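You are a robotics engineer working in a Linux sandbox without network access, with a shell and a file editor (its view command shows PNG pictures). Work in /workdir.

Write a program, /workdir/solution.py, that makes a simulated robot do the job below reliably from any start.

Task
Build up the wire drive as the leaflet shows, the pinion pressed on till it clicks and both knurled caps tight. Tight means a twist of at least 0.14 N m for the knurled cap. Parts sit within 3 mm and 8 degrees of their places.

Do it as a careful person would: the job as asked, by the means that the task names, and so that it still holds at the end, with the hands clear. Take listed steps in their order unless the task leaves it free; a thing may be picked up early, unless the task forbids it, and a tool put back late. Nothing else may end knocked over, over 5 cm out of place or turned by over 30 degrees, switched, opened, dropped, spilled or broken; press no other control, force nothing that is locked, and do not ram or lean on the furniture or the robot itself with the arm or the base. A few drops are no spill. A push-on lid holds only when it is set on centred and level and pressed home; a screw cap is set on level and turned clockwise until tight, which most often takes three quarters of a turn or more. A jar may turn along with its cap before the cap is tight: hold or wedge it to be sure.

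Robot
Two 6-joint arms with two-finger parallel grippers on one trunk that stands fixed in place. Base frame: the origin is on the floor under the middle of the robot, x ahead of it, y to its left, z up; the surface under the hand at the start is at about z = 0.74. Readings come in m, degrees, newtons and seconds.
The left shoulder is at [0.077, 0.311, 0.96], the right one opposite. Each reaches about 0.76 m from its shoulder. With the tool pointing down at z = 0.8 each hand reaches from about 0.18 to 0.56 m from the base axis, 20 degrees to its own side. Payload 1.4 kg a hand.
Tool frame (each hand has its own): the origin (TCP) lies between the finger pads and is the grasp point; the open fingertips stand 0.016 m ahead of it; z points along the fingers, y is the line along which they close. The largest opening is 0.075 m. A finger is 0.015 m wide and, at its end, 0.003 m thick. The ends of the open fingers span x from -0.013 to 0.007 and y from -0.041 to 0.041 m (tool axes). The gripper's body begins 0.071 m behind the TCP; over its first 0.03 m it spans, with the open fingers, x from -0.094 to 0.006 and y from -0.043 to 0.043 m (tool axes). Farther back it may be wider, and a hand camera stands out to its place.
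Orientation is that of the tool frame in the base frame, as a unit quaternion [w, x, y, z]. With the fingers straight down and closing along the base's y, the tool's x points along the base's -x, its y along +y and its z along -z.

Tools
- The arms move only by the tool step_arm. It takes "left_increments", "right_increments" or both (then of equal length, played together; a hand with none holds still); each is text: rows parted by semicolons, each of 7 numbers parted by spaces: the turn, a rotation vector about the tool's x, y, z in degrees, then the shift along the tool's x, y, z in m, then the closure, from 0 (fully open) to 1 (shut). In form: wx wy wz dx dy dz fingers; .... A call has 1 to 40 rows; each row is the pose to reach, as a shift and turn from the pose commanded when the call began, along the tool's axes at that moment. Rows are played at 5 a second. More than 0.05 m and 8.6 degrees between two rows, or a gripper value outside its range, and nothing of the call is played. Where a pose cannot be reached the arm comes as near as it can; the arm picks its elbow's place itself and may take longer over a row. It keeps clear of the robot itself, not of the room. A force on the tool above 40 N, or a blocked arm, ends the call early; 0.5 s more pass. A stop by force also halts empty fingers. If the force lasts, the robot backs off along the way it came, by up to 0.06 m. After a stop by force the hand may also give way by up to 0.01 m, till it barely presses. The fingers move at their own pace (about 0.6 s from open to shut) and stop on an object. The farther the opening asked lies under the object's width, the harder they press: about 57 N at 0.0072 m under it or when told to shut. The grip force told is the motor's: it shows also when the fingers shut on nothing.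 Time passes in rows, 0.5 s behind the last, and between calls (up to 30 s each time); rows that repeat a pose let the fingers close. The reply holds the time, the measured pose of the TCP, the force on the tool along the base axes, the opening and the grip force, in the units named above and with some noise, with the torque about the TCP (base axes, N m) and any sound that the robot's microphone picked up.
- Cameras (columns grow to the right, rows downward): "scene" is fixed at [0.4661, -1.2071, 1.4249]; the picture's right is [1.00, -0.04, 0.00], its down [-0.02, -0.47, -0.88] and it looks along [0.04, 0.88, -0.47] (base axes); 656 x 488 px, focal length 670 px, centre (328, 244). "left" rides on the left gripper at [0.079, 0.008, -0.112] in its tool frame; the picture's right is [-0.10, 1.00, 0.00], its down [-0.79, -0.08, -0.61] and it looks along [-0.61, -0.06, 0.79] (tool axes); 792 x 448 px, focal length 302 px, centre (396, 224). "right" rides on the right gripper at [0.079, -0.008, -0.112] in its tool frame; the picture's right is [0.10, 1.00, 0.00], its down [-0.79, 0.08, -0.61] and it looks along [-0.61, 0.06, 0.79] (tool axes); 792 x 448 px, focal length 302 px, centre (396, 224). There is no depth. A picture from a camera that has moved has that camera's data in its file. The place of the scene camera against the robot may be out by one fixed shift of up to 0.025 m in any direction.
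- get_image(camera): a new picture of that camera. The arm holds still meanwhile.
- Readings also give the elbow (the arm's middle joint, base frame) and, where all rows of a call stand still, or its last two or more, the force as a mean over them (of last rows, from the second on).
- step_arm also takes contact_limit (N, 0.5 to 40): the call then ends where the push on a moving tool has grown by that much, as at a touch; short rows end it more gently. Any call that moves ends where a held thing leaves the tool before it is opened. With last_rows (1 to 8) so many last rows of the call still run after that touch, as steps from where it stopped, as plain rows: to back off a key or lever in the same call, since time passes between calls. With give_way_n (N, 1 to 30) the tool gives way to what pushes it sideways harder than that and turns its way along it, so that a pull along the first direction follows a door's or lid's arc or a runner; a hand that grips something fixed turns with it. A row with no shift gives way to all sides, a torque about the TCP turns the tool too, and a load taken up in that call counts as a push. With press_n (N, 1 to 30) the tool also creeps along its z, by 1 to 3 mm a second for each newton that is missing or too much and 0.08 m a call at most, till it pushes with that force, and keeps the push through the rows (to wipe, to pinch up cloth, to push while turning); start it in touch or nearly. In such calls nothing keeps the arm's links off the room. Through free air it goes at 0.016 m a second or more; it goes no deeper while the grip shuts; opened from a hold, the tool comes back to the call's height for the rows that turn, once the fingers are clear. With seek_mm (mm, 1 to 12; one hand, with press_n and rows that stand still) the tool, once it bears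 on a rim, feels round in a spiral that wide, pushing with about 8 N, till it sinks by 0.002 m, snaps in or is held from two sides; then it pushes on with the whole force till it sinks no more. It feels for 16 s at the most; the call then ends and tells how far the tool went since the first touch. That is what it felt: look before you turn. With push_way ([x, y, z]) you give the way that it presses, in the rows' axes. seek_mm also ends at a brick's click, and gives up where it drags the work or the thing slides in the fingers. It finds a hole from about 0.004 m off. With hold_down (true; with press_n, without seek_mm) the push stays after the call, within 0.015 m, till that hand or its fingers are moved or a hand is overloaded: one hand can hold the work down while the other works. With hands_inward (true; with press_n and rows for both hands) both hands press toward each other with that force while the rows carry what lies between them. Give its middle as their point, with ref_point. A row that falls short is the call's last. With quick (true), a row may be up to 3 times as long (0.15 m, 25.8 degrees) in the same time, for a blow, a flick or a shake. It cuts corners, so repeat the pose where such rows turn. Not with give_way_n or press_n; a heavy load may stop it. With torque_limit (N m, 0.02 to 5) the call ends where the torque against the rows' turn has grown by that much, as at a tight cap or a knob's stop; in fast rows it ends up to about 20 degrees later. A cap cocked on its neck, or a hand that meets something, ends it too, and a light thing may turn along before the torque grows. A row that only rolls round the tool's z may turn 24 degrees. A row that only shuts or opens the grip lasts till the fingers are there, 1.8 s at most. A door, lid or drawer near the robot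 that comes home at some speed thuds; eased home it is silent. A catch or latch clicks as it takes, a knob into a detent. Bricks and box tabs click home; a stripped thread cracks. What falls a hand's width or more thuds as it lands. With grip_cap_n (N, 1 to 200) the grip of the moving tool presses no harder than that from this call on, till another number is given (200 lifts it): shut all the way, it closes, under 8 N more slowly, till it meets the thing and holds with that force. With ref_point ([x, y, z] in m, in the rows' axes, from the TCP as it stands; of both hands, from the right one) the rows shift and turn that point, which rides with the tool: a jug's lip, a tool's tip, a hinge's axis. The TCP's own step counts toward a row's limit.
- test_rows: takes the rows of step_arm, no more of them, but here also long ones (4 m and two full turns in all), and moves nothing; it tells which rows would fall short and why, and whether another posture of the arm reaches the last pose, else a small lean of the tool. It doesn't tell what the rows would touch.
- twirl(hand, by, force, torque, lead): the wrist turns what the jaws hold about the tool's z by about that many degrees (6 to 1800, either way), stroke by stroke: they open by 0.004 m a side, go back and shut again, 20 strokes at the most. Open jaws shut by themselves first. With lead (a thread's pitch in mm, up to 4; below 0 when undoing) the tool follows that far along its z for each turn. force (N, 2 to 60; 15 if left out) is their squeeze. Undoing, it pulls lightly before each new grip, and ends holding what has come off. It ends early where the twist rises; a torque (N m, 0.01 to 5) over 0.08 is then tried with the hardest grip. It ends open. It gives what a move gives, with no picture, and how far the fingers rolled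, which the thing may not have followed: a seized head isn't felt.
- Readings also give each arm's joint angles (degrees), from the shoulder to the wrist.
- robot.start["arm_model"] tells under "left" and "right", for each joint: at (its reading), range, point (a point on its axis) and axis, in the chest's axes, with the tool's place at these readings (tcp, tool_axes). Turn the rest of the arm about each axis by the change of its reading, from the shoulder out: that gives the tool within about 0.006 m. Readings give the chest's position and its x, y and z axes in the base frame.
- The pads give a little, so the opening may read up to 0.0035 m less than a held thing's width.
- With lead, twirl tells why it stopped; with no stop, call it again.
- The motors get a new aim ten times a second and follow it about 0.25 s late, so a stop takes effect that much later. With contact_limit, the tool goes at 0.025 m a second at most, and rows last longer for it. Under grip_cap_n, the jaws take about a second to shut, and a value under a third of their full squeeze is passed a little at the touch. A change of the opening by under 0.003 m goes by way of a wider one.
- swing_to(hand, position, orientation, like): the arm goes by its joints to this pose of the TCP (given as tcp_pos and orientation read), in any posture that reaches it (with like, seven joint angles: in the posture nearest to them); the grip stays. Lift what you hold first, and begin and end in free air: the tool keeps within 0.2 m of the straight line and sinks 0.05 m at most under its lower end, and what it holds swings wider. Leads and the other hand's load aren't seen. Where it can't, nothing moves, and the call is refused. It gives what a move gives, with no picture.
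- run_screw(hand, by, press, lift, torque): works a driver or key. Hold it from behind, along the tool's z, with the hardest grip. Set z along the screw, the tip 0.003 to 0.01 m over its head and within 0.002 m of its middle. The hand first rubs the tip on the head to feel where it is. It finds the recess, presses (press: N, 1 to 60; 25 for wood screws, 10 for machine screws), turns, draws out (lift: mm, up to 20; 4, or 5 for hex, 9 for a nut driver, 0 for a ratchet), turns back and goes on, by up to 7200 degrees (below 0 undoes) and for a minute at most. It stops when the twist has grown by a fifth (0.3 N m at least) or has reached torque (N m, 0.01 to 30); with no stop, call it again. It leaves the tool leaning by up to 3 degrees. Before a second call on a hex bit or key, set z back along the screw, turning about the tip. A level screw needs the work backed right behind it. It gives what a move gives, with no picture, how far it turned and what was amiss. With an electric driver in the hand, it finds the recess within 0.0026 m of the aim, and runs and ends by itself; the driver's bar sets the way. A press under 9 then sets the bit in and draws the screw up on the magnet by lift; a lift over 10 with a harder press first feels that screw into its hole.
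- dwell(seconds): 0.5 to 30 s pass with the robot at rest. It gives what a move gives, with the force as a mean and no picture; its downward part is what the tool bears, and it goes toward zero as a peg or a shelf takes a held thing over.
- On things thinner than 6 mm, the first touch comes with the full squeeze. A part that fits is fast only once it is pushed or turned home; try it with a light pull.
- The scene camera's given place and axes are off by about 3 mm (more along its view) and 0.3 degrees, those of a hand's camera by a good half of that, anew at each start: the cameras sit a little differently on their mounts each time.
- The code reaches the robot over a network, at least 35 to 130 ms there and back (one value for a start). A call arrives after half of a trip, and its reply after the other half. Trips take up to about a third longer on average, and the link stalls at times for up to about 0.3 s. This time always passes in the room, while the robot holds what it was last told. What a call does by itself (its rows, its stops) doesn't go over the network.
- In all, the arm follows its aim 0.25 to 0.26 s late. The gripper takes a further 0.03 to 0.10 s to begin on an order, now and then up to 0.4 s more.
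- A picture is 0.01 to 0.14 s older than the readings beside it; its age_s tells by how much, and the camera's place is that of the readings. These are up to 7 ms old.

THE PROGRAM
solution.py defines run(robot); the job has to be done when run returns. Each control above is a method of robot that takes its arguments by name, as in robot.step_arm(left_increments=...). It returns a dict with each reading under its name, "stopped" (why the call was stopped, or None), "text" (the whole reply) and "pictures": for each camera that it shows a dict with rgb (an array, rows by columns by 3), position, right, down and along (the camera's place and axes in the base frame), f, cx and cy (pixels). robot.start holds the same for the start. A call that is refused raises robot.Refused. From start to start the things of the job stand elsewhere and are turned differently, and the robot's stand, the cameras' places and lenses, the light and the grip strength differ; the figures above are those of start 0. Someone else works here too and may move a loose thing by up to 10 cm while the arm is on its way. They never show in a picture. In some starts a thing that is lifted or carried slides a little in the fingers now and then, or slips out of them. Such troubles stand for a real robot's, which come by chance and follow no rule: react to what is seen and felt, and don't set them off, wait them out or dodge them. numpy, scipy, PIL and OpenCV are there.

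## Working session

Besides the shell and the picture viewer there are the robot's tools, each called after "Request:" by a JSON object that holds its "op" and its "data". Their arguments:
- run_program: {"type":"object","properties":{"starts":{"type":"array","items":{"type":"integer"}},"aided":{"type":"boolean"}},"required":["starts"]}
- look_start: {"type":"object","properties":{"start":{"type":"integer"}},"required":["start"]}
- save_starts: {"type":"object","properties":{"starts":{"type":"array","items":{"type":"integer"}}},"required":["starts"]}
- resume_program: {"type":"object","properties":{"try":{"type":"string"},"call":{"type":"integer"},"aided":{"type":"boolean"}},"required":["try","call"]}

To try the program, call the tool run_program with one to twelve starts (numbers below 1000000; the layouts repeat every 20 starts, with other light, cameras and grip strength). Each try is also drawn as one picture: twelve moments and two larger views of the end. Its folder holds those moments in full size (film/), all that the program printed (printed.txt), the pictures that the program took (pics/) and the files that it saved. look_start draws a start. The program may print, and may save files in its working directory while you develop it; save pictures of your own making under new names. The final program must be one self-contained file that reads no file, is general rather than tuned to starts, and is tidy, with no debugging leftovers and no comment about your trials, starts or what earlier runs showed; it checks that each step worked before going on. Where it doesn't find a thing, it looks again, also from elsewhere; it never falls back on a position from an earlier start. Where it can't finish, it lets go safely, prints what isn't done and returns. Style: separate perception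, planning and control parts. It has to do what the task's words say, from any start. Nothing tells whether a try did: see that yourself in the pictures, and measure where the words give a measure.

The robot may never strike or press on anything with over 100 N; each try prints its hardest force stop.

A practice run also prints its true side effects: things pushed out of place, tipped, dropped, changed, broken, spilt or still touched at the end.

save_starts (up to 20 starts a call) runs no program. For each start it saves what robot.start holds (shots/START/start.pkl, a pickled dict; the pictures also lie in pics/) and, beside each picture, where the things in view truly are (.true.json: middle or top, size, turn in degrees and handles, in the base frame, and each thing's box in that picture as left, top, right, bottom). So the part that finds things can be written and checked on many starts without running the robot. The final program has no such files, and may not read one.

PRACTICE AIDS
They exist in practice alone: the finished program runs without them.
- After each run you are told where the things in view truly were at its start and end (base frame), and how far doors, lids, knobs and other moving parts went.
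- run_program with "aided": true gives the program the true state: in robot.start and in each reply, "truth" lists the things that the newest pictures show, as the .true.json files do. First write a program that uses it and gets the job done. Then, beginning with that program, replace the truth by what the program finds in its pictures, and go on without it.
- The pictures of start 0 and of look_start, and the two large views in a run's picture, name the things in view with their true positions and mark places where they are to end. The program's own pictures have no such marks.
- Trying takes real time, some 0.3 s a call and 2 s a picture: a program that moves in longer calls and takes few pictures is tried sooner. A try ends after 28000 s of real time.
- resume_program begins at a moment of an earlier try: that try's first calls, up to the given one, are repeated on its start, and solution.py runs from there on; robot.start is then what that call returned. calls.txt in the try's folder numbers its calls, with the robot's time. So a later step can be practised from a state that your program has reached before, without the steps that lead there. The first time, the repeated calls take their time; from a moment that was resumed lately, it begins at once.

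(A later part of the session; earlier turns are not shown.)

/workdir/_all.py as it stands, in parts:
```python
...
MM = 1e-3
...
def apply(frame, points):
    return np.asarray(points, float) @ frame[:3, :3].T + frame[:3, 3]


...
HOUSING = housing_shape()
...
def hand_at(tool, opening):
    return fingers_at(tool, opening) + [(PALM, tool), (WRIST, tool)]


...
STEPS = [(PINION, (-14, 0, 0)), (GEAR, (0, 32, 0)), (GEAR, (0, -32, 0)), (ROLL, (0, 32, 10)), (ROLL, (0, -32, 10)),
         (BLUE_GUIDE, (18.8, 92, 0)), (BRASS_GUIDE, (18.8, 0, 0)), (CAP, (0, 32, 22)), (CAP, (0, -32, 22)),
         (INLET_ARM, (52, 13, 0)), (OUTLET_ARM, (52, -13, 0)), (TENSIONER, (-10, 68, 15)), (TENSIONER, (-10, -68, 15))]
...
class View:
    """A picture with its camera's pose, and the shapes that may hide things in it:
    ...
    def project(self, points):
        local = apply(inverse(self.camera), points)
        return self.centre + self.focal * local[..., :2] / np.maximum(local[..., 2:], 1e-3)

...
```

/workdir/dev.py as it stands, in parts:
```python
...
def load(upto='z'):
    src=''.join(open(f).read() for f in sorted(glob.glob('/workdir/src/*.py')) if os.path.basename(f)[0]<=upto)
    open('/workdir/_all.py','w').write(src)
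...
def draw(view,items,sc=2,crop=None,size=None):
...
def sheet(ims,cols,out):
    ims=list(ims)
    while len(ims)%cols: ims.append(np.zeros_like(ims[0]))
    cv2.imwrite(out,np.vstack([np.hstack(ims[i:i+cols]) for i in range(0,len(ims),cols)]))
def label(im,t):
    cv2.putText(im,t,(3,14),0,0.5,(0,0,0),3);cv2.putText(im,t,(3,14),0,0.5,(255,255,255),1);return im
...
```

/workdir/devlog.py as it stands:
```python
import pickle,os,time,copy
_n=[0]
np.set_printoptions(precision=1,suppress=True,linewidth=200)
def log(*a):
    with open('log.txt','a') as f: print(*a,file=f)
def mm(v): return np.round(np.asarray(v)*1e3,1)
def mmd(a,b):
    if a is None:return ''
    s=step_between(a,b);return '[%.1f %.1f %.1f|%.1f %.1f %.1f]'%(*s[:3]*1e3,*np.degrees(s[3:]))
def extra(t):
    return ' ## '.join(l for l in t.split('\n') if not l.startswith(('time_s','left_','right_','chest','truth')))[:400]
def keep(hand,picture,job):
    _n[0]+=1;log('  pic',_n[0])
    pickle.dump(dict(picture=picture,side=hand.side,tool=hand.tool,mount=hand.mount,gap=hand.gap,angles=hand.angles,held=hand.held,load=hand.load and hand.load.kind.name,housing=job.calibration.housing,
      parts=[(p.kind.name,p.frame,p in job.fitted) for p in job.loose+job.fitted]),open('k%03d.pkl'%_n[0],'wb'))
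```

View /workdir/runs/011_start6/film.png

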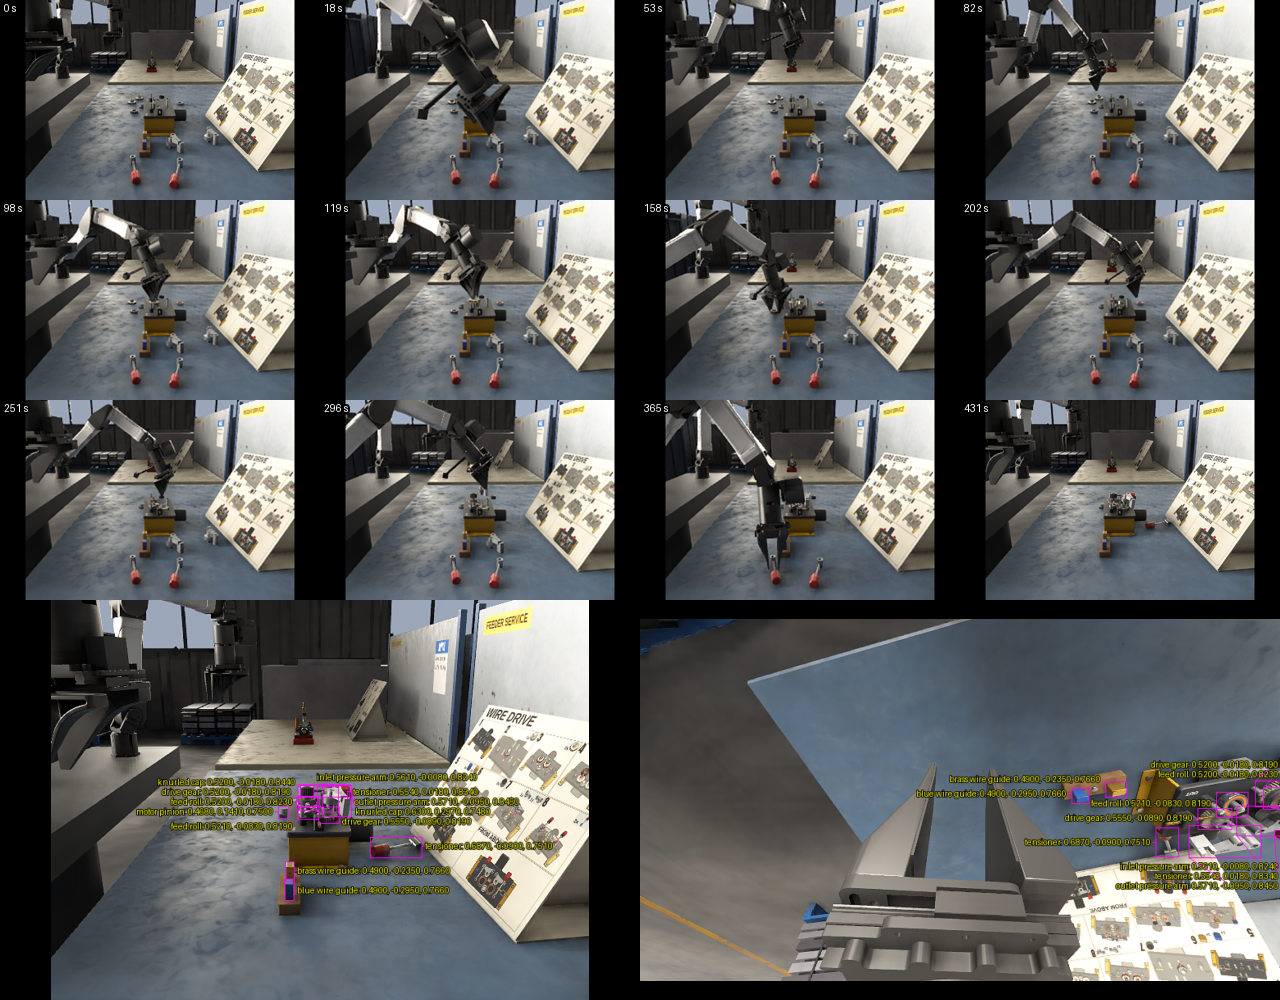

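```bash
cd /workdir; sed -i 's/if not l.startswith((/if "joints allow" not in l and not l.startswith((/' devlog.py; sed -E 's/ (left|right) joints allow.*\]//' runs/011_start6/log.txt | grep -v '  pic' | grep -vE '^    [lr] rows [0-9]+  miss.*gap [0-9.]+ +$' | cut -c1-400
```

```text
  housing 0.79 281 
  housing 0.84 499 [-8.6 7.1 1.3|1.2 0.5 -0.1]
  housing 0.83 386 [1.2 -1.2 -1.3|0.1 -0.5 0.1]
  housing 0.84 499 [-0.2 -3.5 -3.4|-0.4 0.3 -0.4]
  housing 0.82 336 [-1.6 -0.6 -2.7|-0.3 0.3 0.0]
  housing 0.75 379 [0.9 -0.7 -1.6|-0.2 0.1 -0.1]
  housing 0.78 190 [11.9 -13.6 -3.0|-1.1 0.5 -1.6]
  housing 0.84 427 [-1.2 -1.8 2.1|-0.4 -0.1 -0.1]
  housing 0.84 253 [1.4 1.8 -0.9|0.0 -0.6 -0.2]
  housing 0.85 364 [0.6 3.8 -2.2|0.6 -0.3 0.3]
  housing 0.79 368 [-2.4 -1.9 -2.7|0.3 0.2 -0.3]
  housing 0.77 349 [-0.2 0.8 -1.4|0.3 0.1 0.2]
found knurled cap 0.92 [567.9 311.8 740. ] 0
found knurled cap 0.92 [582.4 212.7 740.2] 0
found outlet pressure arm 0.72 [ 579.2 -234.3  740.9] 24
found drive gear 0.67 [448.5 291.1 740.2] -1
found drive gear 0.63 [415.4 220.1 740.2] 2
found inlet pressure arm 0.62 [ 714.6 -240.1  740.7] 1
found feed roll 0.62 [434.4  73.1 740.5] 0
found tensioner 0.58 [ 587.9 -368.8  740. ] -105
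found pinion 0.55 [468.5 145.1 740. ] -1
found blue wire guide 0.55 [ 491.7 -296.2  758.1] -173
found feed roll 0.49 [652.8 186.  740.3] 0
found tensioner 0.45 [ 459.7 -347.7  740.2] -81
found brass wire guide 0.39 [ 492.5 -235.4  758.2] 175
STEP pinion left 25 -20 -40
  housing 0.81 143 [0.4 -1.4 0.4|-0.1 0.1 -0.0]
  locate 0.49 0.76 81 [0.7 -6.2 0.0|-0.0 -0.0 -0.1]
    l rows 4 {'contact_limit': 15} miss [ 0.3 -0.  -1.3] F [-0.6 -0.8  1.4] T [0.  0.  0.1] gap 33.8 
  at grip [0.2 0.1 1.3|-0.4 -0.1 0.1]
  gripped [-0.3 0.2 1.7|-0.4 -0.1 0.1]
TROUBLE pinion the fingers missed the part
STEP drive gear left 25 0 -30
  housing 0.79 268 [1.3 -1.4 -1.1|0.1 0.1 0.1]
  locate 0.61 0.75 136 [2.5 -0.4 0.7|-0.1 -0.1 -3.8]
    l rows 4 {'contact_limit': 15} miss [ 0.1 -1.4  1.2] F [ 0.  -0.2  1.4] T [ 0.  0. -0.] gap 33.3 
  at grip [-0.1 -0.6 -0.4|0.3 -0.2 -0.2]
  gripped [-0.9 -0.2 0.3|0.2 -0.2 -0.1]
  housing 0.87 176 [2.9 -0.9 -1.2|0.2 0.2 0.2]
  held 0.57 0.78 107 [0.2 -0.8 0.9|-0.5 0.0 0.2] [-3.9 0.3 3.6|0.2 0.5 -0.3]
  housing 0.87 492 [0.9 1.3 0.4|-0.2 0.7 0.1]
  held 0.75 0.75 111 [-0.2 -0.1 0.1|-0.1 0.1 0.1] [-0.5 -0.1 0.3|-0.2 0.3 0.2]
  hover [0.4 -1.5 40.1|0.4 -0.3 0.1]
  aligned [0.9 0.7 34.5|0.4 0.0 0.3]
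  housing 0.87 492 [0.3 0.9 0.6|-0.3 0.5 0.1]
  held 0.76 0.77 111 [-0.1 0.0 0.1|-0.0 0.1 0.0] [-0.3 0.0 0.1|0.0 0.3 -0.1]
  hover [0.2 0.3 35.0|0.3 0.2 0.3]
  aligned [-2.4 0.6 28.0|0.1 0.7 0.1]
    l rows 2 {'contact_limit': 12} miss [-1.2  0.1 -0. ] F [ 0.7 -1.   0.8] T [ 0.1 -0.   0. ] gap 17.3 
  entered [-1.4 -0.7 26.0|0.0 0.3 -0.1]
    l rows 8 {'contact_limit': 12} miss [-2.1  1.7  3.4] F [-0.1 -0.3  3.2] T [0.1 0.1 0. ] gap 17.3 
  down [-2.8 0.4 1.5|-0.1 0.3 0.0]
  housing 0.86 531 [0.2 0.4 0.4|-0.2 0.4 0.2]
  held 0.73 0.72 111 [-0.1 0.0 0.2|0.0 0.0 -0.0] [-0.5 0.0 0.4|0.1 0.2 -0.1]
  seated [-3.3 0.2 2.3|-0.2 0.4 -0.0]
STEP drive gear left 35 -10 -40
  housing 0.70 239 [1.8 0.1 0.3|0.0 0.0 0.1]
  locate 0.54 0.80 130 [3.1 -2.2 1.0|-0.1 -0.1 5.5]
    l rows 4 {'contact_limit': 15} miss [-0.6  0.2  0.3] F [-1.9  0.1  0.4] T [-0.  0.  0.] gap 33.3 
  at grip [0.3 0.1 -0.6|0.3 0.1 0.1]
  gripped [-1.0 -0.1 0.1|0.2 -0.0 0.1]
  housing 0.82 309 [-0.2 -0.4 0.3|0.0 0.8 -0.1]
  held 0.56 0.73 103 [-0.2 -0.8 0.9|-0.5 0.2 0.2] [-4.2 0.9 3.1|0.2 0.4 -0.1]
  housing 0.82 421 [-1.0 -0.5 0.5|-0.3 0.3 -0.0]
  held 0.79 0.79 106 [-0.4 0.0 0.1|-0.1 0.2 0.0] [-0.9 0.1 0.3|-0.0 0.6 0.1]
  hover [-0.6 -0.8 39.9|0.4 -0.0 0.1]
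  aligned [-1.6 1.1 31.7|0.2 0.3 -0.2]
  housing 0.83 423 [0.2 0.4 0.8|-0.3 0.2 0.1]
  held 0.75 0.76 107 [-0.2 0.0 0.1|-0.0 0.1 0.0] [-0.4 0.1 0.2|0.1 0.1 -0.1]
  hover [-2.7 -0.5 31.8|0.1 0.5 -0.2]
  aligned [0.7 -0.4 31.5|0.1 -0.1 -0.1]
    l rows 3 {'contact_limit': 12} miss [ 1.1 -0.6  3.7] F [ 1.6 -2.7  2.1] T [0. 0. 0.] gap 17.1 
  entered [1.4 -0.2 29.6|0.0 -0.5 -0.2]
    l rows 8 {'contact_limit': 12} miss [ 9.  -7.6 32.5] F [-2.5  2.2  0.5] T [0. 0. 0.] gap 17.1 stopped in row 5 (left hand): the force on the tool changed by as much as was asked; the commanded pose now lies on the row's line, as far along as the tool got ## stopped in row 5 (left hand): the force on the tool changed by as much as was asked; the commanded pose now lies on the row's line, as far
  down [13.1 -2.6 30.1|-0.5 -3.4 -0.1]
    l rows 10 {'press_n': 10, 'seek_mm': 3, 'push_way': [0.6309, 0.0067, 0.7759]} miss [-0.7 -1.6 -1.6] F [ 0.3 -0.9 10.1] T [0.1 0.2 0. ] gap 17.1 
  sought [14.7 -4.7 28.4|-1.2 -6.3 -0.8]
  housing 0.84 401 [-2.7 -0.8 -2.4|-0.1 0.5 -0.1]
  held 0.79 0.78 107 [-0.0 0.0 -0.0|0.1 0.3 -0.0] [0.1 -0.1 -0.1|0.1 0.6 0.0]
  seated [16.1 -2.7 32.0|-1.3 -6.4 -0.6]
STEP feed roll right 20 50 60
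  housing 0.84 164 [1.5 -0.4 1.6|0.2 0.1 -0.1]
  locate 0.64 0.93 176 [3.5 5.0 0.4|0.3 -0.1 -4.5]
    r rows 4 {'contact_limit': 15} miss [-1.3  0.4  2.2] F [-0.1 -0.3  3.9] T [0.  0.1 0.1] gap 51.2 
  at grip [0.2 -0.5 -1.2|-0.0 0.0 0.2]
  gripped [-0.5 1.7 -0.8|-0.3 -0.1 0.3]
  housing 0.82 124 [1.5 0.7 -0.7|0.0 0.1 0.1]
  held 0.68 0.82 170 [-0.6 -0.4 0.1|1.3 -0.7 -0.1] [-2.9 -3.6 2.8|0.0 0.5 -0.5]
  housing 0.76 323 [0.4 0.6 1.8|0.3 -0.4 0.1]
  held 0.83 0.82 176 [-0.1 -0.1 0.1|0.1 0.1 -0.1] [-0.2 -0.2 0.2|0.1 0.2 -0.3]
  hover [0.2 -1.5 26.6|-0.2 0.8 -0.9]
  aligned [-0.4 -1.1 23.9|-0.3 0.3 0.3]
  housing 0.78 323 [-0.9 1.4 1.1|0.1 -0.2 0.2]
  held 0.82 0.82 176 [-0.0 -0.0 0.0|0.0 0.0 -0.0] [-0.1 -0.1 0.1|0.0 0.1 -0.1]
  hover [0.8 -1.7 24.4|-0.2 0.3 0.1]
  aligned [-0.6 -0.7 22.2|0.1 -0.4 0.3]
    r rows 4 {'contact_limit': 12} miss [1.2 0.3 3.7] F [-4.  -1.8 -1.4] T [ 0. -0.  0.] gap 35.8 
  entered [1.4 0.2 19.6|0.3 -0.4 0.3]
    r rows 6 {'contact_limit': 12} miss [ 0.2  0.5 12.6] F [-2.  -2.2 -1.4] T [ 0.  -0.1 -0. ] gap 35.8 stopped in row 6 (right hand): the force on the tool changed by as much as was asked; the commanded pose now lies on the row's line, as far along as the tool got ## stopped in row 6 (right hand): the force on the tool changed by as much as was asked; the commanded pose now lies on the row's line
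  down [0.6 0.6 10.5|0.2 -0.4 0.1]
    r rows 10 {'press_n': 10, 'seek_mm': 3, 'push_way': [0.3563, 0.0073, 0.9344]} miss [ -1.7  -0.6 -14.1] F [-3.1 -3.6  5.1] T [-0.   0.1  0. ] gap 35.8 
  sought [-1.2 0.2 -3.6|0.2 -1.0 -0.1]
  housing 0.76 363 [-1.2 1.8 -2.4|0.1 -0.0 0.2]
  held 0.83 0.83 176 [0.0 0.0 0.0|-0.0 0.0 0.0] [0.0 0.0 0.0|-0.0 0.0 0.0]
  seated [-0.3 0.2 0.3|0.3 -1.0 -0.2]
STEP feed roll left 35 -10 -50
  housing 0.89 44 [-0.5 0.2 -1.1|0.2 -0.0 -0.1]
  locate 0.67 0.97 168 [-1.3 -0.7 1.4|0.0 -0.1 0.2]
    l rows 4 {'contact_limit': 15} miss [ 0.3 -0.9 -0.1] F [-3.1  0.7  0.6] T [-0.  0.  0.] gap 50.9 
  at grip [-0.3 -0.8 0.4|-0.1 -0.1 0.0]
  gripped [-1.3 -0.7 1.2|-0.1 -0.2 0.0]
  housing 0.00 0 [0.0 0.0 0.0|0.0 0.0 0.0]
  held 0.74 0.74 150 [0.1 0.1 -0.1|0.2 -0.0 -0.1] [0.4 0.1 -0.2|0.2 -0.1 -0.3]
  housing 0.84 358 [0.3 -0.1 0.9|-0.4 0.1 -0.0]
  held 0.70 0.70 151 [-0.2 0.0 -0.0|0.1 0.1 -0.0] [-0.9 0.1 0.2|0.2 0.4 -0.1]
  hover [-2.6 0.4 29.0|0.4 0.5 0.7]
  aligned [1.2 0.1 24.8|0.1 -0.1 -0.1]
  housing 0.85 340 [0.7 0.4 0.5|-0.3 0.2 0.1]
  held 0.72 0.72 151 [-0.1 -0.0 0.1|0.1 0.1 -0.0] [-0.6 0.1 0.2|0.1 0.2 -0.1]
  hover [0.7 -0.9 25.5|0.0 0.0 -0.3]
  aligned [-0.7 -0.2 18.5|0.1 0.2 -0.3]
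    l rows 2 {'contact_limit': 12} miss [ 0.7 -0.6  3.7] F [-4.4  3.5 -1.1] T [ 0.  0. -0.] gap 35.3 
  entered [0.9 -0.1 19.7|0.1 -0.0 -0.2]
    l rows 6 {'contact_limit': 12} miss [-0.7 -0.7  9.3] F [-3.2  2.2 -0.4] T [0. 0. 0.] gap 35.3 stopped in row 6 (left hand): the force on the tool changed by as much as was asked; the commanded pose now lies on the row's line, as far along as the tool got ## stopped in row 6 (left hand): the force on the tool changed by as much as was asked; the commanded pose now lies on the row's line, as far
  down [-0.0 -1.0 7.2|0.1 -0.0 0.0]
    l rows 10 {'press_n': 10, 'seek_mm': 3, 'push_way': [0.5805, 0.0089, 0.8142]} miss [  1.8  -4.7 -10.5] F [-0.3  2.8  9.7] T [ 0.1 -0.1 -0. ] gap 35.3 
  sought [4.5 -3.1 -3.3|0.8 -0.4 -0.0]
  housing 0.61 361 [-3.0 0.0 0.1|-0.4 0.3 -0.5]
  held 0.71 0.71 152 [-0.0 0.1 0.1|0.0 -0.4 -0.0] [-0.6 0.2 0.5|0.0 -0.7 -0.1]
  seated [6.7 -1.1 -2.0|0.9 -0.9 0.5]
TROUBLE blue wire guide no grip suits the part
TROUBLE brass wire guide no grip suits the part
STEP knurled cap left 25 -10 -30
  housing 0.83 191 [-0.9 -0.8 -1.9|0.4 -0.1 0.0]
  locate 0.85 0.97 53 [-0.4 0.2 1.1|0.0 -0.0 2.5]
    l rows 4 {'contact_limit': 15} miss [0.  0.9 0.1] F [-2.1  0.   1.1] T [0. 0. 0.] gap 41.5 
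  at grip [0.1 0.8 -0.1|-0.1 0.2 -0.1]
  gripped [-0.0 0.2 0.8|-0.1 -0.3 -0.1]
  housing 0.91 77 [-0.8 -0.4 -1.8|0.3 -0.0 -0.1]
  held 0.84 0.86 32 [0.3 -0.1 0.5|-0.1 -0.0 0.0] [-0.9 0.2 1.3|-0.2 0.8 0.5]
  housing 0.86 437 [-0.4 0.3 -1.2|0.1 0.3 0.1]
  held 0.82 0.80 33 [-0.0 -0.1 0.1|-0.1 -0.0 0.0] [-0.6 0.0 0.4|-0.3 0.3 0.4]
  hover [-2.1 -0.1 18.7|0.1 -0.0 -0.2]
  aligned [1.5 -0.4 15.7|0.0 -0.5 -0.2]
  housing 0.86 444 [-0.1 -0.2 0.3|-0.1 0.3 0.0]
  held 0.79 0.78 33 [-0.0 -0.0 0.1|0.0 -0.0 -0.0] [-1.0 0.3 0.7|0.3 0.7 -0.2]
  hover [0.4 -0.5 14.8|0.1 -0.4 -0.1]
  aligned [0.3 0.3 9.1|0.2 -0.2 0.0]
    l rows 3 {'contact_limit': 12} miss [0.7 1.2 0.8] F [ 1.6 -0.7  6.3] T [0. 0. 0.] gap 24.7 
  entered [0.1 1.3 4.8|-0.1 0.5 0.2]
    l rows 2 {'contact_limit': 12} miss [-1.1 -0.7  4.6] F [-3.8  2.9 11.3] T [0.1 0.2 0. ] gap 24.7 
  down [-0.8 -1.1 2.6|-0.2 0.1 0.1]
  housing 0.86 465 [-0.9 -0.8 -2.0|0.1 0.3 -0.1]
  held 0.74 0.76 33 [-0.0 0.2 0.1|-0.0 -0.1 0.0] [-0.7 0.4 0.4|-0.1 -1.0 -0.0]
  seated [-0.7 0.1 5.2|-0.3 -0.2 0.3]
STEP knurled cap left 35 0 -30
  housing 0.00 0 [0.0 0.0 0.0|0.0 0.0 0.0]
  locate 0.10 0.10 50 [11.4 -4.6 0.6|-0.0 -0.0 0.0]
TROUBLE knurled cap the part is not where it was
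STEP inlet pressure arm right 40 0 0
  housing 0.00 0 [0.0 0.0 0.0|0.0 0.0 0.0]
  locate 0.72 0.57 341 [-1.9 0.7 -2.5|-0.1 0.3 -1.0]
    r rows 4 {'contact_limit': 15} miss [1.  0.3 1.1] F [-4.6 -0.3 -0.5] T [ 0. -0.  0.] gap 63.2 
  at grip [-1.5 0.3 -0.1|0.1 -0.3 -0.1]
  gripped [-2.3 0.3 0.4|-0.0 -0.2 -0.0]
  housing 0.00 0 [0.0 0.0 0.0|0.0 0.0 0.0]
  held 0.74 0.74 322 [1.2 -0.3 -0.4|-0.2 0.2 -0.2] [1.6 -0.3 -0.6|-0.1 0.3 -0.1]
  housing 0.75 392 [-0.1 0.0 -0.3|-0.0 -0.2 -0.3]
  held 0.71 0.71 321 [0.1 0.0 -0.1|0.0 0.0 0.0] [0.2 0.0 -0.2|0.1 0.0 0.0]
  hover [-3.2 -0.5 39.0|-0.2 0.6 0.7]
  aligned [0.1 -0.5 35.7|-0.1 -0.2 -0.1]
  housing 0.75 369 [0.1 0.2 -0.5|-0.1 -0.1 -0.3]
  held 0.71 0.71 321 [0.0 0.0 0.0|0.0 0.0 0.0] [0.0 0.0 0.0|0.0 0.0 0.0]
  hover [-0.0 -0.4 36.5|0.1 -0.3 0.1]
  aligned [0.1 0.3 32.6|-0.1 -0.1 0.1]
    r rows 3 {'contact_limit': 12} miss [1.8 0.9 2. ] F [ 1.3  2.  -0.4] T [-0.  0.  0.] gap 59.1 
  entered [1.8 1.1 28.9|0.3 -0.2 -0.3]
    r rows 8 {'contact_limit': 12} miss [ 0.8 -0.3  0.8] F [0.8 0.3 3.7] T [-0.1  0.2  0. ] gap 59.1 
  down [0.9 -0.2 -1.3|0.2 -0.3 -0.4]
  housing 0.75 380 [-0.0 0.0 -1.0|-0.0 0.2 -0.3]
  held 0.54 0.54 324 [-0.3 -0.0 0.1|-0.3 0.1 -0.5] [-0.8 0.0 0.2|-0.7 -0.2 -1.9]
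  seated [0.4 -0.1 -0.1|-0.0 -0.5 -1.0]
STEP outlet pressure arm right 25 0 0
  housing 0.74 282 [-0.9 1.4 -1.3|-0.3 0.1 0.1]
  locate 0.82 0.81 303 [0.2 3.4 0.5|0.2 0.3 0.5]
    r rows 4 {'contact_limit': 15} miss [ 0.1  0.1 -0.5] F [-4.3 -0.1  1.4] T [-0.  0.  0.] gap 63.0 
  at grip [0.1 0.1 0.5|-0.0 -0.1 -0.2]
  gripped [-1.1 -0.2 0.7|0.1 -0.0 -0.3]
  housing 0.75 134 [-0.9 0.5 -1.4|-0.5 0.3 0.2]
  held 0.77 0.77 316 [0.4 0.3 0.1|0.0 0.1 0.1] [0.4 0.3 0.0|0.0 0.2 0.1]
  housing 0.75 352 [0.6 -1.1 0.7|-0.1 0.2 -0.1]
  held 0.74 0.75 316 [-0.0 0.0 -0.1|0.1 0.2 0.1] [-0.0 0.0 -0.2|0.1 0.3 0.1]
  hover [-4.2 1.1 38.9|0.4 0.8 0.8]
  aligned [-0.4 -0.4 35.2|-0.0 -0.2 -0.2]
  housing 0.76 338 [0.3 -0.5 0.5|-0.1 0.3 -0.1]
  held 0.75 0.75 316 [-0.0 0.0 -0.0|0.0 0.0 0.1] [-0.0 0.0 -0.0|0.0 0.1 0.1]
  hover [-0.4 -1.0 35.9|0.1 -0.2 -0.2]
  aligned [0.9 0.2 35.1|0.0 -0.4 -0.1]
    r rows 5 {'contact_limit': 12} miss [ 0.3 -0.4  1.5] F [ 1.1  1.  -0.9] T [ 0. -0. -0.] gap 59.0 
  entered [0.3 -0.4 28.5|0.1 -0.2 -0.1]
    r rows 8 {'contact_limit': 12} miss [-0.1  0.  22.2] F [-3.2 -0.8 -2.2] T [ 0. -0.  0.] gap 59.0 stopped in row 6 (right hand): the force on the tool changed by as much as was asked; the commanded pose now lies on the row's line, as far along as the tool got ## stopped in row 6 (right hand): the force on the tool changed by as much as was asked; the commanded pose now lies on the row's line, a
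  down [-0.0 0.2 20.2|0.1 -0.2 0.1]
    r rows 10 {'press_n': 10, 'seek_mm': 3, 'push_way': [0.4319, 0.0077, 0.9019]} miss [-2.   2.5 -1.4] F [-1.2 -0.9  5.1] T [0.  0.1 0. ] gap 59.0 
  sought [-0.8 3.1 19.0|0.8 -1.9 0.1]
  housing 0.77 340 [-2.1 1.9 -2.0|-0.2 0.4 0.1]
  held 0.74 0.75 317 [-0.9 0.1 0.1|0.1 1.9 -0.2] [-0.9 0.0 0.0|0.1 2.1 -0.2]
  seated [0.5 0.3 22.0|1.1 -0.2 -0.3]
STEP tensioner right 35 0 0
  housing 0.00 0 [0.0 0.0 0.0|0.0 0.0 0.0]
  locate 0.86 0.27 143 [-0.9 2.3 1.1|-0.1 -0.3 -0.1]
    r rows 4 {'contact_limit': 15} miss [-0.2 -0.2 -0.1] F [0.  0.5 0.9] T [ 0.  0. -0.] gap 22.5 
  at grip [-0.0 -0.2 0.1|0.2 0.1 0.2]
  gripped [0.3 -0.2 0.5|-0.1 -0.1 -0.0]
  housing 0.00 0 [0.0 0.0 0.0|0.0 0.0 0.0]
  held 0.84 0.84 69 [-0.1 -0.2 0.6|-0.1 0.3 0.2] [-0.3 -0.2 0.7|-0.1 0.3 0.2]
  housing 0.77 335 [-0.4 -0.1 -0.1|-0.0 0.1 -0.1]
  held 0.79 0.79 69 [0.0 0.1 -0.0|-0.2 -0.1 -0.1] [0.0 0.1 -0.0|-0.3 -0.0 -0.1]
  hover [-1.3 -2.5 31.1|-0.6 0.5 -0.3]
  aligned [-0.2 -0.7 20.1|-0.2 0.1 -0.0]
  housing 0.80 306 [-0.1 0.4 1.1|0.1 -0.0 -0.1]
  held 0.74 0.75 69 [-0.1 -0.1 0.0|-0.3 0.0 0.0] [-0.2 -0.1 0.1|-0.6 0.1 0.2]
  hover [-0.5 -1.2 19.0|-0.6 0.2 -0.0]
  aligned [1.2 1.2 24.1|0.1 0.1 0.2]
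    r rows 4 {'contact_limit': 12} miss [-0.9  0.8  0.5] F [-2.  -1.1 -1.5] T [ 0.1  0.  -0. ] gap 4.7 
  entered [-0.9 0.6 17.5|-0.1 -0.1 0.3]
    r rows 5 {'contact_limit': 12} miss [ 0.5 -0.1  2.3] F [0.8 0.8 0.3] T [-0.1  0.1  0. ] gap 4.7 
  down [0.7 -0.0 0.1|0.1 -0.3 -0.0]
  housing 0.82 304 [-0.3 -0.2 -0.1|0.0 0.1 -0.2]
  held 0.79 0.79 69 [-0.0 0.0 -0.0|0.0 -0.0 -0.1] [-0.0 0.0 -0.0|0.0 -0.1 -0.1]
  seated [0.3 0.3 1.7|0.2 -0.4 -0.1]
STEP tensioner right 14 50 50
  housing 0.00 0 [0.0 0.0 0.0|0.0 0.0 0.0]
  locate 0.65 0.42 152 [-3.5 -3.9 0.1|-0.0 -0.2 0.2]
    r rows 4 {'contact_limit': 15} miss [1.  0.9 1.8] F [-3.8  1.   0.7] T [0. 0. 0.] gap 32.2 
  at grip [-1.2 1.0 -1.0|-0.2 -0.2 -0.1]
  gripped [-1.1 1.2 -1.3|0.0 0.0 -0.2]
  housing 0.00 0 [0.0 0.0 0.0|0.0 0.0 0.0]
  held 0.20 0.62 147 [-0.0 -0.3 -0.2|-0.0 -0.0 0.1] [2.8 4.1 2.1|0.7 -2.0 5.5]
  housing 0.75 293 [-0.9 0.9 1.4|0.2 0.2 0.3]
  held 0.63 0.64 86 [0.6 -0.2 0.1|0.0 0.0 0.0] [1.1 0.2 -0.5|-0.1 -0.1 -0.1]
  hover [-0.0 -2.5 29.8|-0.5 0.1 -0.5]
  aligned [-1.4 -2.4 24.6|-0.4 0.1 -0.1]
  housing 0.75 290 [-0.8 1.1 1.6|0.2 -0.0 0.3]
  held 0.58 0.61 86 [0.2 -0.1 0.1|0.1 0.0 -0.0] [-0.5 -1.1 1.7|1.1 -1.2 0.0]
  hover [-0.5 -2.5 24.4|-0.3 0.3 -0.2]
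  aligned [-1.0 -1.8 24.0|-0.5 0.1 0.1]
    r rows 4 {'contact_limit': 12} miss [-0.1 -2.7  3.4] F [ 0.9 -1.8  3.4] T [ 0.  -0.1 -0.1] gap 15.2 
  entered [0.0 -2.9 20.4|-0.6 -0.5 -0.1]
    r rows 6 {'contact_limit': 12} miss [-0.4 -4.2 22.5] F [-1.2 -0.9  0.3] T [ 0.  0. -0.] gap 15.2 stopped in row 3 (right hand): the force on the tool changed by as much as was asked; the commanded pose now lies on the row's line, as far along as the tool got ## stopped in row 3 (right hand): the force on the tool changed by as much as was asked; the commanded pose now lies on the row's line, a
  down [-0.2 -4.4 20.5|-0.8 -0.6 -0.3]
    r rows 10 {'press_n': 10, 'seek_mm': 3, 'push_way': [0.2055, -0.0031, 0.9786]} miss [-0.8  0.3 -1.6] F [-1.2 -0.9  7.4] T [0.1 0.  0. ] gap 15.2 
  sought [-0.3 -3.8 18.9|-0.0 -2.4 -0.7]
  housing 0.78 289 [-1.9 0.7 -1.2|0.0 0.2 0.2]
  held 0.56 0.60 88 [0.2 -0.1 0.0|0.2 -0.6 -0.1] [-0.2 -0.4 0.7|1.0 -1.3 -0.7]
  seated [1.3 -3.2 21.5|0.4 -3.2 -0.8]
    r rows 4  miss [ -8.   -1.9 -11.3] F [-1.3  0.2  0.2] T [0. 0. 0.] gap 31.8  ## heard: thud
```

```bash
cd /workdir; python - <<'E'
import pickle
L=pickle.load(open('layouts.pkl','rb'))
for t in L[0]: print(t)
E
cat part_fit.py | head -70; ls runs/011_start6 | head -80 | tr '\n' ' '
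```

```text
{'name': 'brass wire guide', 'centre': [0.49, -0.235, 0.766], 'size': [0.022, 0.012, 0.032], 'yaw': -90.0, 'tilt': 0, 'foot_top_z': [0.75, 0.782]}
{'name': 'blue wire guide', 'centre': [0.49, -0.295, 0.766], 'size': [0.02, 0.012, 0.032], 'yaw': -90.0, 'tilt': 0, 'foot_top_z': [0.75, 0.782]}
{'name': 'drive gear', 'centre': [0.429, 0.21, 0.751], 'size': [0.042, 0.042, 0.022], 'yaw': -58.0, 'tilt': 0, 'foot_top_z': [0.74, 0.762], 'box': [226, 180, 259, 208]}
{'name': 'feed roll', 'centre': [0.441, 0.043, 0.746], 'size': [0.037, 0.037, 0.012], 'yaw': -86.0, 'tilt': 0, 'foot_top_z': [0.74, 0.752], 'box': [124, 188, 155, 212]}
{'name': 'inlet pressure arm', 'centre': [0.632, -0.236, 0.756], 'size': [0.075, 0.042, 0.033], 'yaw': -100.0, 'tilt': 0, 'foot_top_z': [0.74, 0.773], 'box': [32, 279, 74, 293]}
{'name': 'tensioner', 'centre': [0.452, -0.426, 0.751], 'size': [0.022, 0.105, 0.022], 'yaw': 146.0, 'tilt': 0, 'foot_top_z': [0.74, 0.762]}
{'name': 'drive gear', 'centre': [0.525, 0.18, 0.751], 'size': [0.042, 0.042, 0.022], 'yaw': -112.0, 'tilt': 0, 'foot_top_z': [0.74, 0.762], 'box': [230, 230, 259, 252]}
{'name': 'feed roll', 'centre': [0.592, 0.178, 0.746], 'size': [0.037, 0.037, 0.012], 'yaw': -76.0, 'tilt': 0, 'foot_top_z': [0.74, 0.752], 'box': [244, 259, 254, 269]}
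{'name': 'outlet pressure arm', 'centre': [0.625, -0.413, 0.756], 'size': [0.075, 0.042, 0.033], 'yaw': -111.0, 'tilt': 0, 'foot_top_z': [0.74, 0.773]}
{'name': 'tensioner', 'centre': [0.556, -0.295, 0.751], 'size': [0.022, 0.105, 0.022], 'yaw': 156.0, 'tilt': 0, 'foot_top_z': [0.74, 0.762], 'box': [0, 249, 25, 265]}
{'name': 'motor pinion', 'centre': [0.438, 0.101, 0.75], 'size': [0.027, 0.027, 0.021], 'yaw': -95.0, 'tilt': 0, 'foot_top_z': [0.74, 0.761], 'box': [162, 189, 187, 209]}
{'name': 'knurled cap', 'centre': [0.47, 0.285, 0.748], 'size': [0.026, 0.026, 0.017], 'yaw': -114.0, 'tilt': 0, 'foot_top_z': [0.74, 0.757], 'box': [287, 208, 301, 224]}
{'name': 'knurled cap', 'centre': [0.658, 0.375, 0.748], 'size': [0.026, 0.026, 0.017], 'yaw': -64.0, 'tilt': 0, 'foot_top_z': [0.74, 0.757], 'box': [358, 287, 373, 302]}
from dev import *
from plate_fit import screens,get
np.set_printoptions(precision=2,suppress=True,linewidth=200)
S_=Shape
def pinion(P):
    globals().update(P);return Shape().pin(0,0,rt,0,zt).pin(0,0,rh,zt,21,c,foot=S_.NOOK,head=S_.OUTLINE).done()
def gear(P):
    globals().update(P);return Shape().pin(0,0,rt,0,zt).pin(0,0,rh,zt,22,c,foot=S_.NOOK).ring((0,0,22),rb,S_.PAINT).done()
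def roll(P):
    globals().update(P);return Shape().pin(0,0,ro,0,12,c).ring((0,0,12),r1,S_.PAINT).ring((0,0,12),r2,S_.PAINT).done()
def cap(P):
    globals().update(P);return Shape().pin(0,0,ro,0,h,c).done()
def guide(P):
    globals().update(P);return Shape().box((-6,6),(-L,L),(0,h),c).done()
J={'pinion':(pinion,dict(rt=12.6,zt=10,rh=8.5,c=1),(0.438,0.101,.74),()),
'gear':(gear,dict(rt=20.3,zt=10,rh=8.7,rb=5.2,c=.5),(0.429,0.21,.74),()),
'roll':(roll,dict(ro=18.5,c=.8,r1=12.5,r2=16),(0.441,0.043,.74),('ro',)),
'cap':(cap,dict(ro=12.7,h=17,c=.5),(0.47,0.285,.74),('h',)),
'brass':(guide,dict(L=11,h=24,c=1),(0.49,-0.235,.758),('L',)),
'blue':(guide,dict(L=10,h=24,c=1),(0.49,-0.295,.758),('L',))}
ims=[]
for n,(b,P,xyz,fx) in J.items():
    obs=[];T0=pose(xyz)
    for f in sorted(glob.glob(f'runs/006_start0/{n}0*.pkl')):
        v,T,d=get(f);cov=carried(spread(8,3),inverse(T)@T0)
        ft=search_shape(v,b(P),[T0],cov,40,6,2);obs.append([v,ft.frame,T0,cov]);print(round(ft.score,2),end=' ')
    P=refine(b,P,obs,fixed=fx,rounds=6,sig=1);print(n,P)
    ims+=[draw(o[0],[(b(P),o[1])],5,'all',(240,240)) for o in obs]
sheet(ims,5,'v/a.png')
calls.txt film film.png k001.pkl k002.pkl k003.pkl k004.pkl k005.pkl k006.pkl k007.pkl k008.pkl k009.pkl k010.pkl k011.pkl k012.pkl k013.pkl k014.pkl k015.pkl k016.pkl k017.pkl k018.pkl k019.pkl k020.pkl k021.pkl k022.pkl k023.pkl k024.pkl k025.pkl k026.pkl k027.pkl k028.pkl k029.pkl k030.pkl k031.pkl k032.pkl k033.pkl k034.pkl k035.pkl k036.pkl k037.pkl k038.pkl k039.pkl k040.pkl k041.pkl k042.pkl k043.pkl k044.pkl k045.pkl k046.pkl k047.pkl k048.pkl k049.pkl k050.pkl k051.pkl k052.pkl k053.pkl k054.pkl k055.pkl k056.pkl k057.pkl k058.pkl k059.pkl log.txt pics printed.txt solution.py 
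```

```bash
cd /workdir; cat > kv.py <<'E'
"""kv.py run n n n ... [-o overlay] : contact sheet of kept pictures, cropped round the fingers"""
from dev import *
KN={k.name:k for k,_ in STEPS}
def kload(run,n):
    return pickle.load(open(glob.glob(f'/workdir/runs/{run}')[0]+f'/k{int(n):03d}.pkl','rb'))
def kview(d,screens=True):
    T=d['tool'];return View(d['picture'],T@d['mount'],[(s,f,1.2*MM) for s,f in hand_at(T,d['gap'])[:3]] if screens else [])
if __name__=='__main__':
    a=sys.argv[1:];over='-o' in a;full='-f' in a;a=[x for x in a if x[0]!='-'];ims=[];run=None
    for x in a:
        if '_' in x: run=x;continue
        d=kload(run,x);v=kview(d)
        items=[]
        if over:
            items=[(HOUSING,d['housing'])]+[(KN[n].shape,d['housing']@f) for n,f,_ in d['parts']]
            if d['load']: items.append((KN[d['load']].shape,d['tool']@d['held']))
        if full: im=draw(v,items,1)
        else:
            sc=3;im=draw(v,items,sc);c=v.project(apply(d['tool'],[0,0,0.018]));cx,cy=int((792-c[0])*sc),int((448-c[1])*sc)
            im=im[max(cy-230,0):max(cy-230,0)+480,cx-320:cx+320].copy()
        ims.append(label(im,f'{run} {x}'))
    sheet(ims,min(2,len(ims)),'/workdir/v/a.png')
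E
grep -nE 'STEP|pic' runs/011_start6/log.txt | sed 's/^[0-9]*://' | tr '\n' ' ' | sed 's/   pic / /g'; python kv.py 011_start6 13 15 16 18 21 25
```

```text
  pic 1 2 3 4 5 6 7 8 9 10 11 12 STEP pinion left 25 -20 -40 13 STEP drive gear left 25 0 -30 14 15 16 17 18 STEP drive gear left 35 -10 -40 19 20 21 22 23 STEP feed roll right 20 50 60 24 25 26 27 28 STEP feed roll left 35 -10 -50 29 30 31 32 33 STEP knurled cap left 25 -10 -30 34 35 36 37 38 STEP knurled cap left 35 0 -30 39 STEP inlet pressure arm right 40 0 0 40 41 42 43 44 STEP outlet pressure arm right 25 0 0 45 46 47 48 49 STEP tensioner right 35 0 0 50 51 52 53 54 STEP tensioner right 14 50 50 55 56 57 58 59 
```

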